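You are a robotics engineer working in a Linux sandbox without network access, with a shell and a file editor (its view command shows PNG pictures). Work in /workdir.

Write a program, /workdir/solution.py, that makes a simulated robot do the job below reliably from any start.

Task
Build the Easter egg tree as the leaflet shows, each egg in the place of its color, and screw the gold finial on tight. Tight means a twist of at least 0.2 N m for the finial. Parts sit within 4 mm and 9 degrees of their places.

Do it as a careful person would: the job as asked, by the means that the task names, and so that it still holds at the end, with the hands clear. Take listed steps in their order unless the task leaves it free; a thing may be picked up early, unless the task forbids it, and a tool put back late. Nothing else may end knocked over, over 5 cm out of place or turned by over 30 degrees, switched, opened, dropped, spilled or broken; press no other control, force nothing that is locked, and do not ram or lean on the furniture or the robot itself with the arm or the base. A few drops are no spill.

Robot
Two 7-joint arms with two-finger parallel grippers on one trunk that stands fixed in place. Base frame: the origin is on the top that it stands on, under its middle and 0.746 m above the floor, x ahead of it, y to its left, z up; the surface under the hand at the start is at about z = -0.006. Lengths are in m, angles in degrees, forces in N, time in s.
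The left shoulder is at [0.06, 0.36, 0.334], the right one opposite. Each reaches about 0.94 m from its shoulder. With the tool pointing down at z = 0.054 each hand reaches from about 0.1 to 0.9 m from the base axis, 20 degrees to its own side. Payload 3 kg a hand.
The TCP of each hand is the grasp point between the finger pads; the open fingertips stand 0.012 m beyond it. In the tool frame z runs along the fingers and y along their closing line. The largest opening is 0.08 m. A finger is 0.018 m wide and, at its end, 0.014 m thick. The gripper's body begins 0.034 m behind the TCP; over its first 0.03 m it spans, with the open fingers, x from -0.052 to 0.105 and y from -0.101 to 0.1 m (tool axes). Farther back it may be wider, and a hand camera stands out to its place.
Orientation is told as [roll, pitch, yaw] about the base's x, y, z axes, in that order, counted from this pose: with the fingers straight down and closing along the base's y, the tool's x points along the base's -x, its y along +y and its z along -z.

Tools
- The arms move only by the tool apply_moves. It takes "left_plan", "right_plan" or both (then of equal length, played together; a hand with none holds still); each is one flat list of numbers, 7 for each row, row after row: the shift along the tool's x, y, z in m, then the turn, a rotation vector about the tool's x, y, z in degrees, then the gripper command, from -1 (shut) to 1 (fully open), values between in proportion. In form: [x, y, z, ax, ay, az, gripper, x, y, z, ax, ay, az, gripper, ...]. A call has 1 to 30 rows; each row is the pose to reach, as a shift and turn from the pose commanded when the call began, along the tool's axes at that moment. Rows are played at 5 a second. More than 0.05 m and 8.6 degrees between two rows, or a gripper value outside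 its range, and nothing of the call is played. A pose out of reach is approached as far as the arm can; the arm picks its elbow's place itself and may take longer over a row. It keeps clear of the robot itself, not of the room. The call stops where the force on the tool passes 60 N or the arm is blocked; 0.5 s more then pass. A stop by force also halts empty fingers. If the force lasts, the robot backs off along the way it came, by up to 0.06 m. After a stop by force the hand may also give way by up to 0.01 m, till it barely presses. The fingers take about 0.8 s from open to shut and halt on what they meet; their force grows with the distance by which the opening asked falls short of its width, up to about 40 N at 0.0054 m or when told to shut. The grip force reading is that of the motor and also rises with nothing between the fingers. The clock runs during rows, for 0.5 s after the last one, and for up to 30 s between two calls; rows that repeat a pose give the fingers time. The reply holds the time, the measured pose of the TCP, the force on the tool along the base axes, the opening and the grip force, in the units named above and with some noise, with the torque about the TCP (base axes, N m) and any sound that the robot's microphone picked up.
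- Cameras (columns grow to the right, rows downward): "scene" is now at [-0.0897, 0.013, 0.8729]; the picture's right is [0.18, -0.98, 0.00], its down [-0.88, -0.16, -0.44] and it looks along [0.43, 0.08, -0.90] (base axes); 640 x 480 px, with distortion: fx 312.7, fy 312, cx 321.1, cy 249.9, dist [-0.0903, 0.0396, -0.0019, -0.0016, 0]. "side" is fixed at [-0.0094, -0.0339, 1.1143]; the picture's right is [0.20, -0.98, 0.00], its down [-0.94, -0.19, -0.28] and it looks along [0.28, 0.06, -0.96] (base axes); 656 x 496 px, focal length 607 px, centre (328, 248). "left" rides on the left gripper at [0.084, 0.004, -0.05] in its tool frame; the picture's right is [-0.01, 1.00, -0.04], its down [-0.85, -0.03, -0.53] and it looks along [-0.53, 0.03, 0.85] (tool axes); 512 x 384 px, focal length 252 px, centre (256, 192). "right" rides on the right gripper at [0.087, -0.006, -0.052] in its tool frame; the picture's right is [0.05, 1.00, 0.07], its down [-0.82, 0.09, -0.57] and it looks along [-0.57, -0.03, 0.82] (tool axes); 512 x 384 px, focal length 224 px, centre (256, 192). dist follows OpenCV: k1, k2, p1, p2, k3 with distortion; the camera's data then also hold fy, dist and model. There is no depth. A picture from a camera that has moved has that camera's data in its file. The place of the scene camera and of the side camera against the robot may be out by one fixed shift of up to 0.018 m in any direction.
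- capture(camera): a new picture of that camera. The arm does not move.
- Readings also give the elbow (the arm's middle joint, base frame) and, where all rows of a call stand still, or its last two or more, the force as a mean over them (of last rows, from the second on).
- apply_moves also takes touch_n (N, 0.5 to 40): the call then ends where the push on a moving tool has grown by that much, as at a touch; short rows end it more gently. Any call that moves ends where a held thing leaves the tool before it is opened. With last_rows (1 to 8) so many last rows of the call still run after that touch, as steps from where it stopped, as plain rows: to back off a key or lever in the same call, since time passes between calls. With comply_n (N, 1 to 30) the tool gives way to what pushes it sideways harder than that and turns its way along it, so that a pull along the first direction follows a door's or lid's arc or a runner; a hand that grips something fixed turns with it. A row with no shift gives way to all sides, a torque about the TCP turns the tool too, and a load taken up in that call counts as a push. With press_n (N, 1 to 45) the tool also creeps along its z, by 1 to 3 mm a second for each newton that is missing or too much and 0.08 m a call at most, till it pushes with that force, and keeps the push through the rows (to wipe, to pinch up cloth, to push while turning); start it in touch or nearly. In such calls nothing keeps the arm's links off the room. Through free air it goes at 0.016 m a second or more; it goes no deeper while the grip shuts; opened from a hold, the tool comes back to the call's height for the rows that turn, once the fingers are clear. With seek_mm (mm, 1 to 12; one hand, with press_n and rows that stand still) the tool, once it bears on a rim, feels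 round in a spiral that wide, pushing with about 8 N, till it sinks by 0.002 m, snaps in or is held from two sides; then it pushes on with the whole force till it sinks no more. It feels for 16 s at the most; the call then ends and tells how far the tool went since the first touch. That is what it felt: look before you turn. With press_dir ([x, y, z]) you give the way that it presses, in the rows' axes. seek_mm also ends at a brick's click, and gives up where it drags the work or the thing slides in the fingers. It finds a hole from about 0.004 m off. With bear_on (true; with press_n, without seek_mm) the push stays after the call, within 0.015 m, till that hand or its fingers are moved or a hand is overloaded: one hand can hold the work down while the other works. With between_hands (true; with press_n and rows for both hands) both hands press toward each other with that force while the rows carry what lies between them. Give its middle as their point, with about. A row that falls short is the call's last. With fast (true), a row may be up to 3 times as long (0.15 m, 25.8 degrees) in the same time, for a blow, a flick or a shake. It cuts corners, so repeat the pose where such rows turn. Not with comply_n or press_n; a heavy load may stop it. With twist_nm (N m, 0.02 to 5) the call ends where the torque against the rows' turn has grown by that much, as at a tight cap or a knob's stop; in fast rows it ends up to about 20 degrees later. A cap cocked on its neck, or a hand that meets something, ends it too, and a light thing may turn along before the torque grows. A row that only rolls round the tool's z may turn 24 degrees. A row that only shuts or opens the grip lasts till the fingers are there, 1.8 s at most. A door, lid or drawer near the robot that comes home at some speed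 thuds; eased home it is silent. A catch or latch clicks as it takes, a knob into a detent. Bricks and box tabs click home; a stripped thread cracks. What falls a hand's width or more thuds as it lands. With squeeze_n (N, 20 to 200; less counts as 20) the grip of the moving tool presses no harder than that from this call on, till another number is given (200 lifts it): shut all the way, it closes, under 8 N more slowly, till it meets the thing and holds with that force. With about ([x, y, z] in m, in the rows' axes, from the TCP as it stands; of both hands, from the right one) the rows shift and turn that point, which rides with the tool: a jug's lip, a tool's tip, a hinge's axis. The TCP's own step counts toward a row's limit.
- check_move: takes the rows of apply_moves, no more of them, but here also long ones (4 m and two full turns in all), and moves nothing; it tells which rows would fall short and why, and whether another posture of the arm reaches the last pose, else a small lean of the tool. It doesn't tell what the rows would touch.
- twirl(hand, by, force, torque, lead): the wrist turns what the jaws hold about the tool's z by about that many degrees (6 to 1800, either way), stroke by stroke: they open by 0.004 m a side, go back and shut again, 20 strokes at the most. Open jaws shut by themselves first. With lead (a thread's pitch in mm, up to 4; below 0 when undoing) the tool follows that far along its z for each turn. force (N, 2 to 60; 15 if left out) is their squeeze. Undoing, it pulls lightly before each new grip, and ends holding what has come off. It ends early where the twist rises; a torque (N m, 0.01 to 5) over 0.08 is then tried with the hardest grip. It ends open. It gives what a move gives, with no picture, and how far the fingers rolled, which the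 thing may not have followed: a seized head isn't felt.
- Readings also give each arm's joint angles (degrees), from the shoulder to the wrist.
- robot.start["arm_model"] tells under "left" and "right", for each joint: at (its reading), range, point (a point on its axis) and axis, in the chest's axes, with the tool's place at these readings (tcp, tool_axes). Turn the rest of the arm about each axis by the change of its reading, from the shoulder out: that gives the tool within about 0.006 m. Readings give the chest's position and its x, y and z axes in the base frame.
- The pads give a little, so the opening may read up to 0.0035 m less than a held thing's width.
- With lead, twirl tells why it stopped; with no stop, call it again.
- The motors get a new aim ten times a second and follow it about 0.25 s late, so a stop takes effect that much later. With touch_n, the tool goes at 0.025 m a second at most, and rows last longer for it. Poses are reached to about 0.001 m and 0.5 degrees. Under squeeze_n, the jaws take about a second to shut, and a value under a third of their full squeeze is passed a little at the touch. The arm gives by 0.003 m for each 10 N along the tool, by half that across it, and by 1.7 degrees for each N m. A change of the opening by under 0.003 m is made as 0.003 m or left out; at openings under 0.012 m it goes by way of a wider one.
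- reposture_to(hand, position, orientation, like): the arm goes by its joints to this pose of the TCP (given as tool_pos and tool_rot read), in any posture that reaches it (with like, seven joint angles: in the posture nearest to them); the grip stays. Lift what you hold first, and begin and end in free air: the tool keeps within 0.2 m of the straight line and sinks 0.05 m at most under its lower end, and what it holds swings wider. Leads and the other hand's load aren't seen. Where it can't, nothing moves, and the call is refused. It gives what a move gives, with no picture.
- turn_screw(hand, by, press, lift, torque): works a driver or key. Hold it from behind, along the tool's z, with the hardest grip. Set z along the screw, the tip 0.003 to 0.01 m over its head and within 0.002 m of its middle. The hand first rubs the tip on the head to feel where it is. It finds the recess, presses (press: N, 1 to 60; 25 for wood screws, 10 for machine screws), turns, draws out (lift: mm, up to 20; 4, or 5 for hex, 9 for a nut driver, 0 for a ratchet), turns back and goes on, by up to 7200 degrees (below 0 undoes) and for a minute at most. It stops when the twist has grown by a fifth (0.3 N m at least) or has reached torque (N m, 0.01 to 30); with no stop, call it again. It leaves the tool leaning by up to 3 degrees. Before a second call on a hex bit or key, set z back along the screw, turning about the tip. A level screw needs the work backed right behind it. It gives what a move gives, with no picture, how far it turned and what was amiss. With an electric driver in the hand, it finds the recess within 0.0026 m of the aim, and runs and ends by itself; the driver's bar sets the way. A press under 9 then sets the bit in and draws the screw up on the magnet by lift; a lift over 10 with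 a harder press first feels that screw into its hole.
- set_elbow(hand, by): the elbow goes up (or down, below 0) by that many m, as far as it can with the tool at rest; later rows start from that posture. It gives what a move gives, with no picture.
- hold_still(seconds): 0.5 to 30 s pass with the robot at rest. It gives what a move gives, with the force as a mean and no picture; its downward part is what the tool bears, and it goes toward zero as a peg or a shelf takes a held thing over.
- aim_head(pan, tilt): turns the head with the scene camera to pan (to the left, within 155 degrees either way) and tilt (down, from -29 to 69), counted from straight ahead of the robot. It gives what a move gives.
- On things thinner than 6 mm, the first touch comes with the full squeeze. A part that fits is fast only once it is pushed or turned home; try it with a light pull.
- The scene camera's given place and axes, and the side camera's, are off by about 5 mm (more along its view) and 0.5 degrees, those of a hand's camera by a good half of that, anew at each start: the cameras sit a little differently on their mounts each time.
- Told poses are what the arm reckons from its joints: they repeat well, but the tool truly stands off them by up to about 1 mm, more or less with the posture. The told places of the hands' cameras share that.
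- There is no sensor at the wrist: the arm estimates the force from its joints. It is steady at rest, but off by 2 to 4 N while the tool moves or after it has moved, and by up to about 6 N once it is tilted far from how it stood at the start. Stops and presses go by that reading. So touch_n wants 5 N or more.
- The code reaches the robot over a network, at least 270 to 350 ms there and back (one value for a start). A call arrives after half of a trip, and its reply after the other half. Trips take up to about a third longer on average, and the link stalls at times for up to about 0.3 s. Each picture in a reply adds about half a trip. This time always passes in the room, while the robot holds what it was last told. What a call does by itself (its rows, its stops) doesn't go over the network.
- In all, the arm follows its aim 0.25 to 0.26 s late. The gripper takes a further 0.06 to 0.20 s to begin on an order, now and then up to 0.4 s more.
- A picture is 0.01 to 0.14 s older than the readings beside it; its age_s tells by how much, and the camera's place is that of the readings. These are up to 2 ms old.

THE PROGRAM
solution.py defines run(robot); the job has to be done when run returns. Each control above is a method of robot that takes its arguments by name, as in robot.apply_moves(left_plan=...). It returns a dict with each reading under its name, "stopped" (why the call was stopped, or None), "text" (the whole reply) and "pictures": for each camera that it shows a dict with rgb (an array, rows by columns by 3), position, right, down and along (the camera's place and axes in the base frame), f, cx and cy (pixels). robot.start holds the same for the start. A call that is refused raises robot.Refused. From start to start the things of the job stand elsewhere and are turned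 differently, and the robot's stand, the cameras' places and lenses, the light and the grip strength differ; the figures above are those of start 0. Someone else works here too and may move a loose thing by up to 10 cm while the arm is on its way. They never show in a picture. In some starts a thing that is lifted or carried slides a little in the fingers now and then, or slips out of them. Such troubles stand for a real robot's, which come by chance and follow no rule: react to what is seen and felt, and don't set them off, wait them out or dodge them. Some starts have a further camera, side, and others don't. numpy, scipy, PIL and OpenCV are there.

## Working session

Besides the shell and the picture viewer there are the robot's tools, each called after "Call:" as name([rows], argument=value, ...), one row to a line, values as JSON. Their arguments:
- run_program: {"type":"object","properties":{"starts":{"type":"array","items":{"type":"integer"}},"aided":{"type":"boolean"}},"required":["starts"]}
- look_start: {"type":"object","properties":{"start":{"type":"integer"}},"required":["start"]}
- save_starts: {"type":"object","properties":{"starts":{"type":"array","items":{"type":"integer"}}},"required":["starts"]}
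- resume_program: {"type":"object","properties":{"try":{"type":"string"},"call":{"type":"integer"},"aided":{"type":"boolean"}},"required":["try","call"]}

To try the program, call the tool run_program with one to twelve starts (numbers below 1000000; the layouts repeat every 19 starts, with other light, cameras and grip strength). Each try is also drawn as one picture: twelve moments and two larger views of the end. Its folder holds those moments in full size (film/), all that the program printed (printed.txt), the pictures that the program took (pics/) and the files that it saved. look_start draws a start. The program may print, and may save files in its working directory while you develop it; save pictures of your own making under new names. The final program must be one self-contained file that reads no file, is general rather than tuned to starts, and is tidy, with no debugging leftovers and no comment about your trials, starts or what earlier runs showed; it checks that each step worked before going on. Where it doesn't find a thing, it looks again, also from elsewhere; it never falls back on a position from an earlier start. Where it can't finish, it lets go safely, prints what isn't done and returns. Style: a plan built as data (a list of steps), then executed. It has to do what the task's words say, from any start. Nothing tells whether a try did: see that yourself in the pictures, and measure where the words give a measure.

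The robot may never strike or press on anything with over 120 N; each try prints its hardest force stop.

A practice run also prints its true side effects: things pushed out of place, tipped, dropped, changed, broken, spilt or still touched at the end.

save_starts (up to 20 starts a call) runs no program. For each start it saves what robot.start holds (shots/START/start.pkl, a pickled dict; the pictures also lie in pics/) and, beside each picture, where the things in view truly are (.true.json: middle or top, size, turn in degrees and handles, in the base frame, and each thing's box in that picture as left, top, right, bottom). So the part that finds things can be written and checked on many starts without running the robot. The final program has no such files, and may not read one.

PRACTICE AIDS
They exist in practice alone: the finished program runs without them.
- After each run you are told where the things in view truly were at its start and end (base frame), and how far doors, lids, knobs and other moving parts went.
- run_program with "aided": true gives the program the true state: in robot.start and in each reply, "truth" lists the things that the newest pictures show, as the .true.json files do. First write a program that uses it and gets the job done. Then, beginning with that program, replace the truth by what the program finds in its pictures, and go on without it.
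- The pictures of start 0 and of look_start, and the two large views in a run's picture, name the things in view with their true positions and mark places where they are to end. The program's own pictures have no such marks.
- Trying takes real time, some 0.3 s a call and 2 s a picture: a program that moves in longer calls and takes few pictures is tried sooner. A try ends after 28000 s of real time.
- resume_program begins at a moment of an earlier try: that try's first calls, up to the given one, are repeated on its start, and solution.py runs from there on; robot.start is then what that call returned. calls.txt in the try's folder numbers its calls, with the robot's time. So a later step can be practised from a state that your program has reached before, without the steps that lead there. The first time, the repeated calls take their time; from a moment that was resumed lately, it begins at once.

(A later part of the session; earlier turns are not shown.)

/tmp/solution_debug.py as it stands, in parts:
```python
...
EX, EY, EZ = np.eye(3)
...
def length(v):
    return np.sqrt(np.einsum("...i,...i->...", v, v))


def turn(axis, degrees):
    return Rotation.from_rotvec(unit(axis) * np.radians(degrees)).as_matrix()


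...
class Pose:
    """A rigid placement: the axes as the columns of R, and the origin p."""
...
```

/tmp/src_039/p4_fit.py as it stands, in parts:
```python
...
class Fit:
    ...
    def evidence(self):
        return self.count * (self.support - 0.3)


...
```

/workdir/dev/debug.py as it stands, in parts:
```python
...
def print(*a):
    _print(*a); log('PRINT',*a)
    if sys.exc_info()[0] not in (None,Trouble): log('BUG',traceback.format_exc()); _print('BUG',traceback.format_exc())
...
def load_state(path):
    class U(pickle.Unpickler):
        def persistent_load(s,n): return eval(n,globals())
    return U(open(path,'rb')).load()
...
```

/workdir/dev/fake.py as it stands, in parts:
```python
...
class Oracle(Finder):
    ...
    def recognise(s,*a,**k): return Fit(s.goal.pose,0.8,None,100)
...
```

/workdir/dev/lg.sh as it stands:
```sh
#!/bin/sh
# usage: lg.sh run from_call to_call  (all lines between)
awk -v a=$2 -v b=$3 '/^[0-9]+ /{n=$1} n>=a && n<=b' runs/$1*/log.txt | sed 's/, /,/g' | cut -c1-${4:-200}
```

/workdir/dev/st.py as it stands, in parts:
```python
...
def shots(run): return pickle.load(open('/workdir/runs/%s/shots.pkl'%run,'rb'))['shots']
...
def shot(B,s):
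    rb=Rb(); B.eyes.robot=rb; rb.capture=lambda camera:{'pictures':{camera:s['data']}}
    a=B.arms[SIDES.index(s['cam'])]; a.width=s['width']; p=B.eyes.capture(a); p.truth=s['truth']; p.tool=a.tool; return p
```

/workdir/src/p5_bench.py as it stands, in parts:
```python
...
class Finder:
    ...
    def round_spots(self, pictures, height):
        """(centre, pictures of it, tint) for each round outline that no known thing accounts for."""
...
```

View /tmp/a.png

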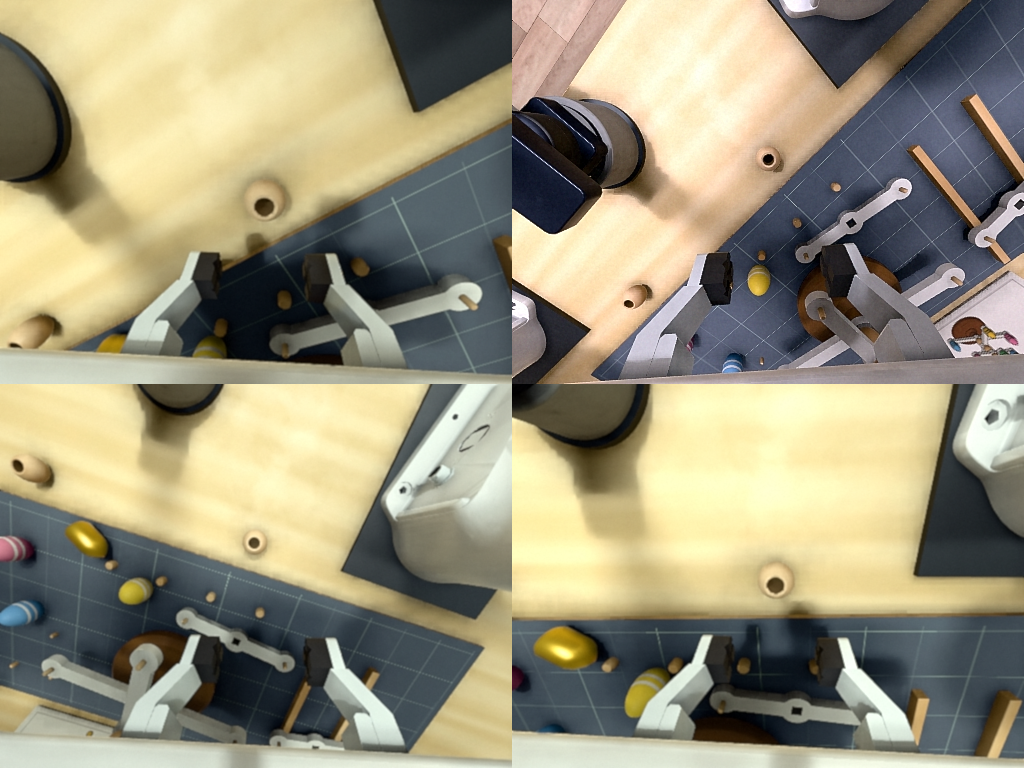

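```bash
cd /workdir; sed -n 1,98p src/p4_fit.py; grep -n "def roundness" -A32 src/p2_picture.py | cut -d- -f2-; cat > dev/q1.py <<'E'
from dev.st import *
B=load_state('049_start76/state_218.pkl'); S=shots('049_start76'); F=B.finder
br=[t for t in B.bench.things if t.name=='short branch'][0]; br.pose=Pose(turn(EZ,-95.8),(0.2981,0.164,0.0069))
for t in B.bench.things:
    if t.kind=='bead' and t.state=='loose':
        if t.pose.p[1]>0.2: t.pose.p=np.array([0.167,-0.142,0.008])
        else: b=t
P={k:shot(B,S[k]) for k in (71,72,74,75,76,77,78)}
true=np.array([u['centre'] for u in S[76]['truth'] if 'bead' in u['name'] and abs(u['centre'][1]-0.14)<0.02][0]); print(true)
for ks in (74,),(75,),(76,),(77,),(78,),(75,76),(74,75,76):
    f=F.recognise(b.shape,true,[P[k] for k in ks],b.colour,[b]); print(ks,(f.pose.p-true)*1000,round(f.support,2),f.count,round(f.evidence()),f.by_view,f.pose.z)
b.state='lost'
for h in 16,28:
    sp=F.round_spots([P[75],P[76]],h); print(h,[((c-true)*1000,col) for c,_,col in sp if length(c-true)<0.03],b.colour)
E
python -m dev.q1
```

```text
# ---------------------------------------------------------------- fitting a shape to pictures

def tint(rgb):
    """A colour without its brightness: a point in a plane, with grey at the origin. White is 1 in rgb."""
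    return rgb @ np.array([[1, 0], [-0.5, 0.866], [-0.5, -0.866]], np.float32) / (rgb.sum(-1, keepdims=True) + 0.08)


def likeness(tints, colour):
    """How well tints agree with a colour, which shade deepens and light bleaches."""
    depth = np.clip(tints @ unit(colour), 0.7 * length(colour), 2.5 * length(colour))
    return np.exp(-0.5 * ((tints - depth[..., None] * unit(colour)) ** 2).sum(-1) / (0.05 + 0.25 * depth) ** 2)


def hue_gap(a, b):
    return abs(wrap(heading(a) - heading(b)))


def colour_name(colour):
    hues = {"pink": -20, "yellow": 50, "green": 135, "blue": -150, "purple": -85}
    return min(hues, key=lambda name: hue_gap(colour, level(hues[name])))


def ball_colour(pictures, centre, radius):
    """The tint that the pictures show on a ball."""
    disc, found = np.vstack([circle(12) * radius * share for share in (0.3, 0.55, 0.75)]), [np.zeros((1, 3))]
    for picture in pictures:
        uv = picture.project(Pose(swing(EZ, centre - picture.pose.p), centre)(disc))
        found.append((picture.sample(uv) / picture.white)[picture.sees(uv)])
    return np.median(tint(np.vstack(found)), axis=0)


def hidden_by(balls, eye, points):
    """Which points lie behind any of the balls."""
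    if not len(balls) or not len(points):
        return np.zeros(len(points), bool)
    offsets, radii = balls[:, :3] - eye, balls[:, 3]
    along = unit(points - eye) @ offsets.T
    crossed = (offsets ** 2).sum(1) - along ** 2 < radii ** 2
    return (crossed & (along > 0) & (along < length(points - eye)[:, None])).any(1)


class Traces:
    """The edges that the pictures show across a shape's expected edges, within so many pixels."""

    def __init__(self, shape, pose, pictures, reach, colour, hiders):
        steps, rows = np.arange(-np.ceil(reach) - 2, np.ceil(reach) + 2.1, 0.5), []
        for k, picture in enumerate(pictures):
            points, uv, normals, sorts = shape.edges(picture, pose)
            clear = ~hidden_by(hiders, picture.pose.p, pose(points))
            points, uv, normals = points[clear], uv[clear], normals[clear]
            across = uv[:, None] + steps[:, None] * normals[:, None]
            colours = sum(picture.sample(across + aside * normals[:, None, ::-1] * [1, -1]) for aside in (-1, 0, 1))
            local = picture.pose.local(pose(points))
            planes = np.c_[normals, -(normals * local[:, :2]).sum(1) / local[:, 2]] @ picture.pose.R.T * picture.f / local[:, 2:]
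            rows.append((points, planes, colours / 3 / picture.white, np.full(len(uv), k), sorts[clear]))
        self.points, self.planes, colours, self.view, self.sorts = (np.concatenate(part) for part in zip(*rows))
        self.places = pose(self.points)
        slope = length(colours[:, 2:] - colours[:, :-2])
        before, here, after = slope[:, 2:-4], slope[:, 3:-3], slope[:, 4:-2]
        self.offsets = steps[4:-4] + np.clip(0.25 * (after - before) / np.maximum(2 * here - before - after, 1e-9), -0.25, 0.25)
        contrast = here / (0.15 + colours[:, 4:-4].mean(-1))
        self.merits = contrast ** 2 / (contrast ** 2 + 0.08 ** 2) * (here >= before) * (here > after)
        paleness = colours.min(-1)
        self.merits *= (paleness[:, 5:-3] - paleness[:, 3:-5]) * self.sorts[:, None] >= 0
        if colour is not None:
            outline = self.sorts == OUTLINE
            alike = likeness(tint(colours[outline]), colour)
            self.merits[outline] *= np.minimum(1, 0.3 + alike[:, :-8]) * (1 - 0.35 * alike[:, 8:])

    def moved(self, places):
        """How many pixels each edge moves outward when its point goes to a new place."""
        return ((places - self.places) * self.planes).sum(1)

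    def pulls(self, places, blur):
        """For each edge, how many pixels off the pictures have it, and how sure that is."""
        misses = self.offsets - self.moved(places)[:, None]
        weights = self.merits ** 2 * np.exp(-0.5 * (misses / blur[:, None]) ** 2)
        total = weights.sum(1)
        return (weights * misses).sum(1) / (total + 1e-9), total / (total + 0.1)

    def agreement(self, places):
        misses = self.offsets - self.moved(places)[:, None]
        return (self.merits * np.exp(-0.5 * (misses / 0.7) ** 2)).max(1, initial=0)


@dataclass
class Fit:
    pose: Pose
    support: float = 0.0  # the share of the shape's edges that the pictures bear out
    by_view: np.ndarray = None
    count: int = 0
    stretch: float = 1.0

    def evidence(self):
        return self.count * (self.support - 0.3)


83:def roundness(pictures, centres, radius):
    """How well the pictures bear out a ball at each of these points."""
    total, weight = np.zeros(centres.shape[:-1]), np.full(centres.shape[:-1], 0.5)
    for picture in pictures:
        grain, uv, local = edge_grain(picture), picture.project(centres), picture.pose.local(centres)
        seen = picture.sees(uv) & (length(local) < 0.55)
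        uv, depth, distance = uv[seen], local[seen][:, 2:], length(local[seen])
        outward = unit(uv - picture.centre)
        stretch = outward * (distance[:, None] / depth - 1)
        votes = [resample(grain, uv + picture.f * radius / depth * ((x, y) + stretch * (outward @ (x, y))[:, None]),
                          cv2.INTER_LINEAR, cv2.BORDER_CONSTANT) @ (x * x - y * y, 2 * x * y) for x, y, _ in circle(16)]
        steepness = (picture.pose.p[2] - centres[seen][:, 2]) / distance
        trust = np.minimum(1, (0.33 / distance) ** 2) * np.clip(2 * steepness - 0.6, 0, 1)
        total[seen] += trust * np.mean(votes, axis=0)
        weight[seen] += trust
    return total / weight


def locate_mat(picture, size):
    """The place of the blue mat in a picture from far above, and its contrast against the table."""
    cell, band, best = 4 * MM, 8, (-1, None)
    for yaw in np.arange(-30, 30.1, 1.0):
        points = lattice(Pose(turn(EZ, yaw)), (0, -0.8), (0.85, 0.8), cell)
        red, _, blue = np.moveaxis(picture.sample(picture.project(points)), -1, 0)
        blueness = np.clip((blue - red) / (blue + red + 20), -0.15, 0.15)
        for scale in (0.94, 0.97, 1.0, 1.03, 1.06):
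            inner = np.round(size[::-1] * scale / cell / 2).astype(int) * 2 + 1
            sizes = [inner + extra for extra in (-2 * band, 0, 2 * band)]
            sums = [cv2.boxFilter(blueness, -1, tuple(s.tolist()), normalize=False) for s in sizes]
            areas = np.diff([s.prod() for s in sizes])
            contrast = (sums[1] - sums[0]) / areas[0] - (sums[2] - sums[1]) / areas[1]
            at = np.unravel_index(np.argmax(contrast), contrast.shape)
            if contrast[at] > best[0]:
[0.159 0.143 0.008]
(74,) [-0.35   0.25   1.241] 0.42 76 9 [0.416] [-0. -0.  1.]
(75,) [-0.589 -0.001  0.668] 0.65 55 19 [0.653] [0. 0. 1.]
(76,) [-0.624  0.477  1.023] 0.54 55 13 [0.545] [-0. -0.  1.]
(77,) [-0.961  0.499  2.325] 0.47 71 12 [0.469] [-0. -0.  1.]
(78,) [-1.379  0.544  1.585] 0.54 100 24 [0.544] [-0. -0.  1.]
(75, 76) [-0.663  0.245  1.539] 0.59 110 32 [0.649 0.535] [-0.  0.  1.]
(74, 75, 76) [-0.63   0.338  1.943] 0.52 187 41 [0.412 0.638 0.542] [-0. -0.  1.]
16 [(array([5.928, 3.664, 2.351]), array([0.093, 0.061]))] [0.082 0.055]
28 [(array([ 0.93 ,  3.516, 14.303]), array([0.089, 0.058]))] [0.082 0.055]
```

```bash
cd /workdir && grep -n -B5 "has left the" runs/*/log.txt | sed 's/, /,/g' | cut -c1-330; for r in 99 101; do echo; grep -n -B7 "^PRINT To" runs/049_start$r/log.txt | sed 's/, /,/g' | cut -c1-170; done
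```

```text
runs/049_start76/log.txt-413-229 373.9 apply r [0.2649,0.2698,0.0301] [0.3,-20.3,80.4] F [0.7,-0.7,-2.6] -0.18 w 0.0172  
runs/049_start76/log.txt-414-230 375.9 apply r [0.2625,0.2511,0.0955] [0.1,-20.0,80.0] F [0.1,-1.7,-3.6] -0.26 w 0.0172  
runs/049_start76/log.txt-415-WANTED [ 47.  -6.   6. 137.  15.  34. -43.]
runs/049_start76/log.txt-416-231 377.9 repos r [0.3673,0.1182,0.2544] [-1.8,-18.9,82.9] F [0.6,-0.3,-0.5] 0.06 w 0.0 [48,3,9,133,14,27,-37] ['stopped (right hand): the held thing left the tool; the commanded pose is now the measured one']
runs/049_start76/log.txt-417-232 379.7 hold_ r [0.365,0.1183,0.2511] [-1.3,-18.8,83.2] F [0.4,-0.1,-2.8] -0.02 w 0.0  
runs/049_start76/log.txt:418:PRINT To thread on the short branch: the part has left the right hand.

311-176 324.4 repos l [0.3961,0.1165,0.2769] [0.1,-0.2,14.9] F [0.5,-0.9,0.3] 0.18 w 0.0281 [33,-19,3,148,1,51,50] 
312-177 capture left #46
313-    in hand True sup 0.68/0.70 d [-1.8,-0.3,1.2] [-0.1,-0.5,-0.0] ERR [0.3,0.1,0.5] tilt 1/0 0.2s
314-178 326.4 apply l [0.4062,0.0777,0.2772] [0.1,-0.2,14.8] F [-0.6,0.5,0.3] 0.09 w 0.0281  
315-179 capture left #47
316-    in hand True sup 0.66/0.67 d [-0.3,0.0,0.2] [-0.1,-0.2,-0.0] ERR [0.7,0.6,0.2] tilt 1/0 0.2s
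317-    fit stand sup 0.14 n 440 d [0.6,0.0,-0.5] 0.0
318:PRINT To thread a bead on the longest branch: the tree is not where it was.
--
1375-  seat [398.6,202.0,153.5] goal [397.2,198.8,149.7]
1376-872 1464.5 apply l [0.3987,0.2016,0.1678] [0.4,65.6,60.2] F [1.4,0.8,3.3] 0.0 w 0.0299  
1377-873 1465.6 apply l [0.3988,0.2005,0.1665] [1.5,65.8,61.3] F [0.5,1.0,2.6] 0.12 w 0.0299  
1378-874 1466.6 apply l [0.3999,0.2005,0.1679] [0.3,65.5,60.2] F [0.6,1.3,1.8] 0.06 w 0.0299  
1379-875 1468.6 apply l [0.3996,0.2008,0.1619] [0.4,65.5,60.2] F [0.2,1.6,2.9] 0.21 w 0.0299  ['touch']
1380-876 1470.0 apply l [0.3996,0.2008,0.1619] [0.3,65.7,60.1] F [0.2,1.5,2.7] 0.2 w 0.0299  ['touch']
1381-877 1472.6 apply l [0.4371,0.2318,0.1876] [0.9,66.3,60.6] F [-1.6,1.2,1.6] 0.2 w 0.0299  
1382:PRINT To set the blue egg on the short branch: the blue egg does not go down to its place.

367-187 337.2 repos l [0.2058,-0.1433,0.0891] [-0.3,0.2,120.1] F [2.2,2.2,1.4] 0.03 w 0.0425 [35,26,36,131,-31,31,-144] 
368-188 capture left #55
369-    fit finial sup 0.90 n 85 d [-0.3,-0.7,1.0] 0.4
370-    fit blue egg sup 0.75 n 124 d [-0.7,-1.3,0.8] 0.6
371-    fit green egg sup 0.04 n 126 d [-0.7,-0.6,-1.0] 0.1
372-    fit bead sup 0.69 n 76 d [-0.4,-0.4,0.8] 0.0
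373-    fit bead sup 0.68 n 76 d [-0.4,-0.4,0.8] 0.0
374:PRINT To thread a bead on the long branch: something nearby is not where it was.
--
695-365 655.9 apply l [0.2372,-0.1729,0.0354] [-0.1,0.0,-106.8] F [2.1,1.1,1.9] 0.05 w 0.0418  
696-366 657.4 apply l [0.2373,-0.1726,0.0215] [-0.1,0.0,-106.8] F [1.9,2.4,0.0] 0.07 w 0.0418  
697-367 capture left #98
698-    fit green egg sup 0.77 n 201 d [0.4,0.5,0.2] 0.7
699-    fit yellow egg sup 0.20 n 106 d [0.3,0.4,-1.6] 0.5
700-    fit finial sup 0.42 n 55 d [0.6,2.8,-0.5] 1.7
701-    fit finial sup 0.56 n 57 d [-0.2,-0.0,0.4] 0.6
702:PRINT To screw the finial on tight: something nearby is not where it was.
--
740-386 698.2 apply r [0.2364,-0.173,0.0398] [-0.1,-25.0,-106.0] F [1.7,-0.4,-0.9] 0.04 w 0.0427  
741-387 699.8 apply r [0.2361,-0.1726,0.0257] [-0.2,-25.0,-106.0] F [-0.3,-1.1,0.6] 0.15 w 0.0427  
742-388 capture right #105
743-    fit green egg sup 0.73 n 211 d [-0.9,-0.5,-0.2] 0.6
744-    fit yellow egg sup 0.70 n 126 d [-0.9,-0.5,-0.5] 0.5
745-    fit finial sup 0.00 n 0 d [0.0,0.0,0.0] 0.0
746-    fit finial sup 0.00 n 0 d [0.0,0.0,0.0] 0.0
747:PRINT To screw the finial on tight: the finial is not where it was.
--
786-408 740.3 apply l [0.238,-0.1724,0.0379] [0.0,-24.9,-106.9] F [3.7,2.0,-1.2] -0.05 w 0.0418  
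787-409 741.9 apply l [0.2386,-0.1723,0.0236] [0.0,-24.9,-106.9] F [2.9,1.2,2.4] -0.14 w 0.0418  
788-410 capture left #112
789-    fit green egg sup 0.73 n 206 d [0.4,0.3,-0.2] 0.5
790-    fit yellow egg sup 0.79 n 133 d [0.3,0.9,-0.1] 0.5
791-    fit finial sup 0.00 n 0 d [0.0,0.0,0.0] 0.0
792-    fit finial sup 0.00 n 0 d [0.0,0.0,0.0] 0.0
793:PRINT To screw the finial on tight: the finial is not where it was.
--
1441-844 1527.0 repos r [0.4431,0.0848,0.2462] [-0.3,79.6,-45.4] F [-0.4,2.0,2.2] -0.24 w 0.0282 [19,29,12,108,68,89,43] 
1442-845 capture right #180
1443-    in hand True sup 0.15/0.64 d [6.0,-0.4,1.6] [-0.0,-0.5,-0.1] ERR [-0.5,0.4,1.5] tilt 1/8 0.0s
1444-846 1528.9 apply r [0.4151,0.0556,0.2463] [0.0,79.5,-45.1] F [-2.5,0.6,3.6] -0.44 w 0.0282  
1445-847 capture right #181
1446-    in hand True sup 0.64/0.64 d [-0.0,-0.1,-0.0] [0.0,-0.3,0.0] ERR [-1.1,-0.1,1.6] tilt 1/8 0.1s
1447-    fit shortest branch sup 0.50 n 105 d [-2.1,0.5,-0.0] 0.4
1448:PRINT To set the yellow egg on the shortest branch: the yellow egg cannot be put down as it sits in the hand.
```

```bash
cd /workdir; grep -n "^scale\|fit stand" runs/049_start99/log.txt | head -8 | cut -c1-150; python -m dev.o5 049; python -m dev.v 049_start99 44 45 46 47
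```

```text
68:    fit stand sup 0.70 n 2868 d [0.0, -0.3, 1.0] 0.0
94:scale 0.9820023526879573 stand [402.3, 95.3, 2.4] 6.409052907459242 92s
247:    fit stand sup 0.71 n 381 d [-0.5, -0.5, -0.5] 0.0
317:    fit stand sup 0.14 n 440 d [0.6, 0.0, -0.5] 0.0
337:    fit stand sup 0.32 n 708 d [-3.9, 13.7, -0.8] 0.0
338:    fit stand sup 0.33 n 706 d [-5.2, 8.6, -0.5] 0.0
339:    fit stand sup 0.67 n 729 d [0.3, 10.6, 0.6] 0.0
369:    fit stand sup 0.75 n 450 d [0.6, 0.2, 0.2] 0.0
049_start100   6.4 -5 | -0 | -0 +8 | -0 +1 | -0 +1 +9 | -0 +1 +2 | -0 +1 +2 +10 | +1 +2 +3 +4
049_start101   5.0 +10 | +0 | +0 +5 | +0 +0 | +0 +0 +9 | +0 +1 +2 | +1 +1 +2 +9 | +1 +1 +2 +3 | +1 +1 +1 +0 | -1 -1 -1 -2
049_start102  -4.3 -8 | -1 | -1 +4 | -1 +0 | -1 +0 -5 | -1 +0 +1 | -1 +0 +1 -4 | -1 +0 +1 +2 | -2 -3 -3 -3 | -3 -4 -4 -4
049_start103  -2.0 +6 | -1 | -1 -5 | +0 +0 | +0 +0 -2 | +0 +0 +1 | +0 +0 +1 +9 | +0 +0 +1 +2 | -1 -1 -1 +0 | -2 -1 -1 -1
049_start76   1.7 -5 | -1 | -1 -5 | -1 +0 | -6 -2
049_start99   6.4 -7 | -0 | -0 -3 | -0 +1 | -0 +1 -4 | -0 +1 +2 | +1 +2 +2 +10 | +1 +2 +2 +3 | -1 -2 -3 -4 | -1 -2 -3 -4
```

View /tmp/a.png

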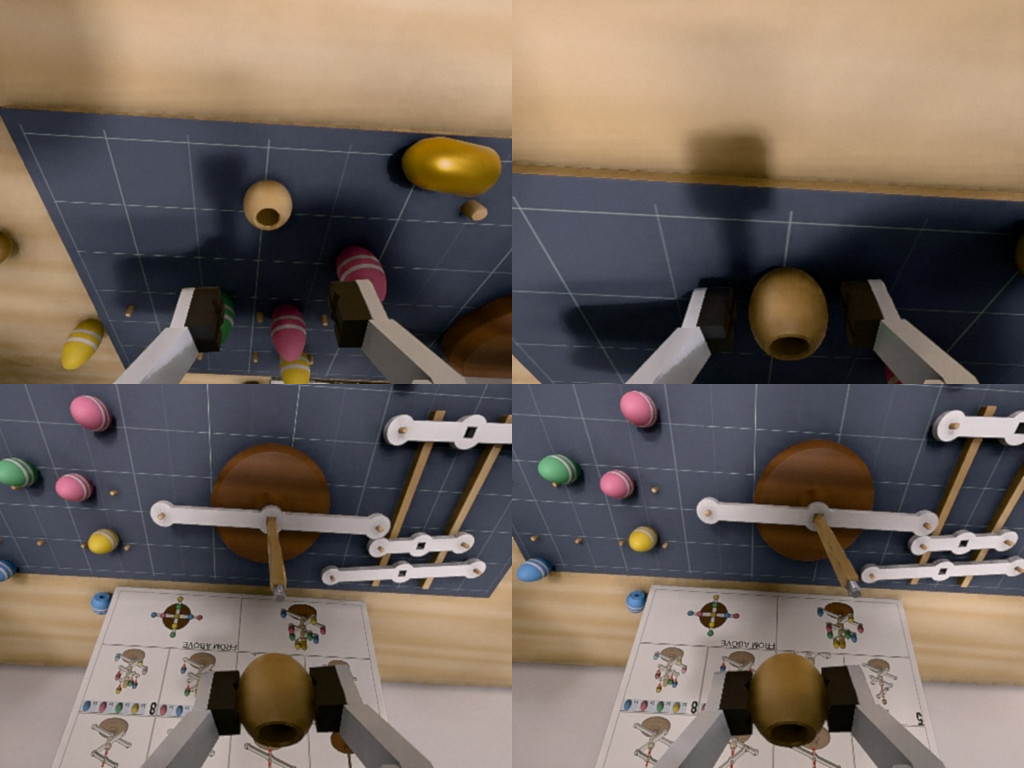

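```bash
cd /workdir && cat > dev/q1.py <<'E'
from dev.st import *
S=shots('049_start99')
for k in range(40,49):
    print(k,S[k]['n'],[(u['centre'],u['yaw']) for u in S[k]['truth'] if 'longest' in u['name']])
E
python -m dev.q1; dev/lg.sh 049_start99 152 177 210 | grep -v "^    fit"
```

```text
40 144 [([0.403, 0.095, 0.059], -91.0)]
41 147 [([0.403, 0.095, 0.059], -91.0)]
42 153 [([0.403, 0.095, 0.059], -91.0)]
43 162 [([0.398, 0.123, 0.059], -84.0)]
44 168 [([0.398, 0.123, 0.059], -84.0)]
45 171 [([0.398, 0.123, 0.059], -84.0)]
46 177 [([0.398, 0.123, 0.059], -84.0)]
47 179 [([0.398, 0.123, 0.059], -84.0)]
48 181 [([0.398, 0.123, 0.059], -84.0)]
152 284.6 repos l [0.4,0.0068,0.097] [-0.1,60.1,-91.4] F [-0.4,-1.7,0.4] -0.03 w 0.032 [56,41,2,99,-30,95,-20] 
153 capture left #42
154 288.3 apply l [0.4016,0.054,0.0716] [0.0,59.9,-91.5] F [0.2,-5.7,0.7] 0.01 w 0.032  
155 289.8 apply l [0.402,0.0541,0.0682] [0.0,59.6,-91.5] F [-0.2,-2.7,1.8] 0.0 w 0.032  ['touch']
156 291.2 apply l [0.4018,0.0539,0.0582] [0.1,59.9,-90.8] F [0.5,-2.2,3.8] 0.12 w 0.032  
157 292.2 apply l [0.4018,0.0545,0.0577] [0.1,59.6,-91.3] F [0.7,-2.7,4.1] 0.16 w 0.032  
158 294.3 apply l [0.4016,0.0549,0.0575] [0.0,59.8,-91.1] F [-1.0,-1.4,5.5] -0.01 w 0.017  
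159 295.7 apply l [0.4058,0.0549,0.0573] [-0.4,60.0,-84.9] F [-3.5,-2.3,5.1] -0.15 w 0.017  
160 297.4 apply l [0.4057,0.0544,0.0579] [-0.3,59.9,-84.9] F [-2.1,-2.2,3.0] -0.2 w 0.032  
161 299.3 apply l [0.4113,0.0078,0.0985] [-0.4,59.9,-84.5] F [1.0,-1.5,0.9] 0.0 w 0.032  
162 capture left #43
  sits longest branch True
==== done straighten the longest branch 26s 
==== STEP thread a bead on the longest branch call 162
  to_take bead  (1.8,'left',[282.2,-163.0,21.8],'tilt 0') 1.0s
  to_take bead  (2.44,'right',[231.3,234.1,18.4],'tilt 0') 0.2s
  to_take bead  (2.62,'right',[367.9,-375.0,10.2],'tilt 10') 0.8s
  to_take bead  (5.49,'right',[189.7,303.2,22.1],'tilt -30') 0.1s
163 303.2 apply l [0.4114,0.0081,0.0983] [-0.3,59.9,-84.5] F [0.9,-1.5,1.1] -0.02 w 0.0439  
164 304.5 repos l [0.4005,0.0071,0.098] [-0.4,60.0,-91.8] F [0.2,-1.7,0.8] 0.14 w 0.0439 [56,41,3,99,-30,95,-20] 
165 306.3 repos l [0.308,-0.038,0.1239] [21.5,40.2,-54.3] F [0.4,-1.1,0.7] 0.16 w 0.0439 [59,29,5,110,-17,84,11] 
166 308.2 repos l [0.2903,-0.1034,0.0892] [19.2,11.1,-22.8] F [0.1,-1.4,1.5] 0.02 w 0.0439 [60,28,6,117,-11,58,49] 
167 310.2 repos l [0.2818,-0.1635,0.0906] [0.2,-0.3,15.1] F [0.2,-0.1,-1.0] 0.26 w 0.0439 [61,26,6,123,-5,32,86] 
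168 capture left #44
169 314.0 apply l [0.2798,-0.1647,0.035] [0.2,-0.3,14.9] F [-0.2,-0.6,1.1] 0.18 w 0.0439  
170 315.6 apply l [0.2798,-0.165,0.0209] [0.2,-0.3,14.9] F [0.1,-0.6,1.2] 0.13 w 0.0439  
171 capture left #45
172 317.1 apply l [0.279,-0.1652,0.0185] [-0.1,0.3,14.9] F [-0.6,-0.6,1.8] 0.05 w 0.0439  
173 318.1 apply l [0.2801,-0.1652,0.0197] [-0.2,0.3,14.9] F [-0.3,-0.8,1.7] 0.04 w 0.0439  
174 320.0 apply l [0.2801,-0.1651,0.0196] [-0.3,-0.1,15.1] F [-0.4,-0.8,1.1] 0.09 w 0.0281  
175 322.1 apply l [0.279,-0.1649,0.0895] [0.2,-0.2,15.0] F [0.6,-1.1,0.4] 0.08 w 0.0281  
176 324.4 repos l [0.3961,0.1165,0.2769] [0.1,-0.2,14.9] F [0.5,-0.9,0.3] 0.18 w 0.0281 [33,-19,3,148,1,51,50] 
177 capture left #46
    in hand True sup 0.68/0.70 d [-1.8,-0.3,1.2] [-0.1,-0.5,-0.0] ERR [0.3,0.1,0.5] tilt 1/0 0.2s
```

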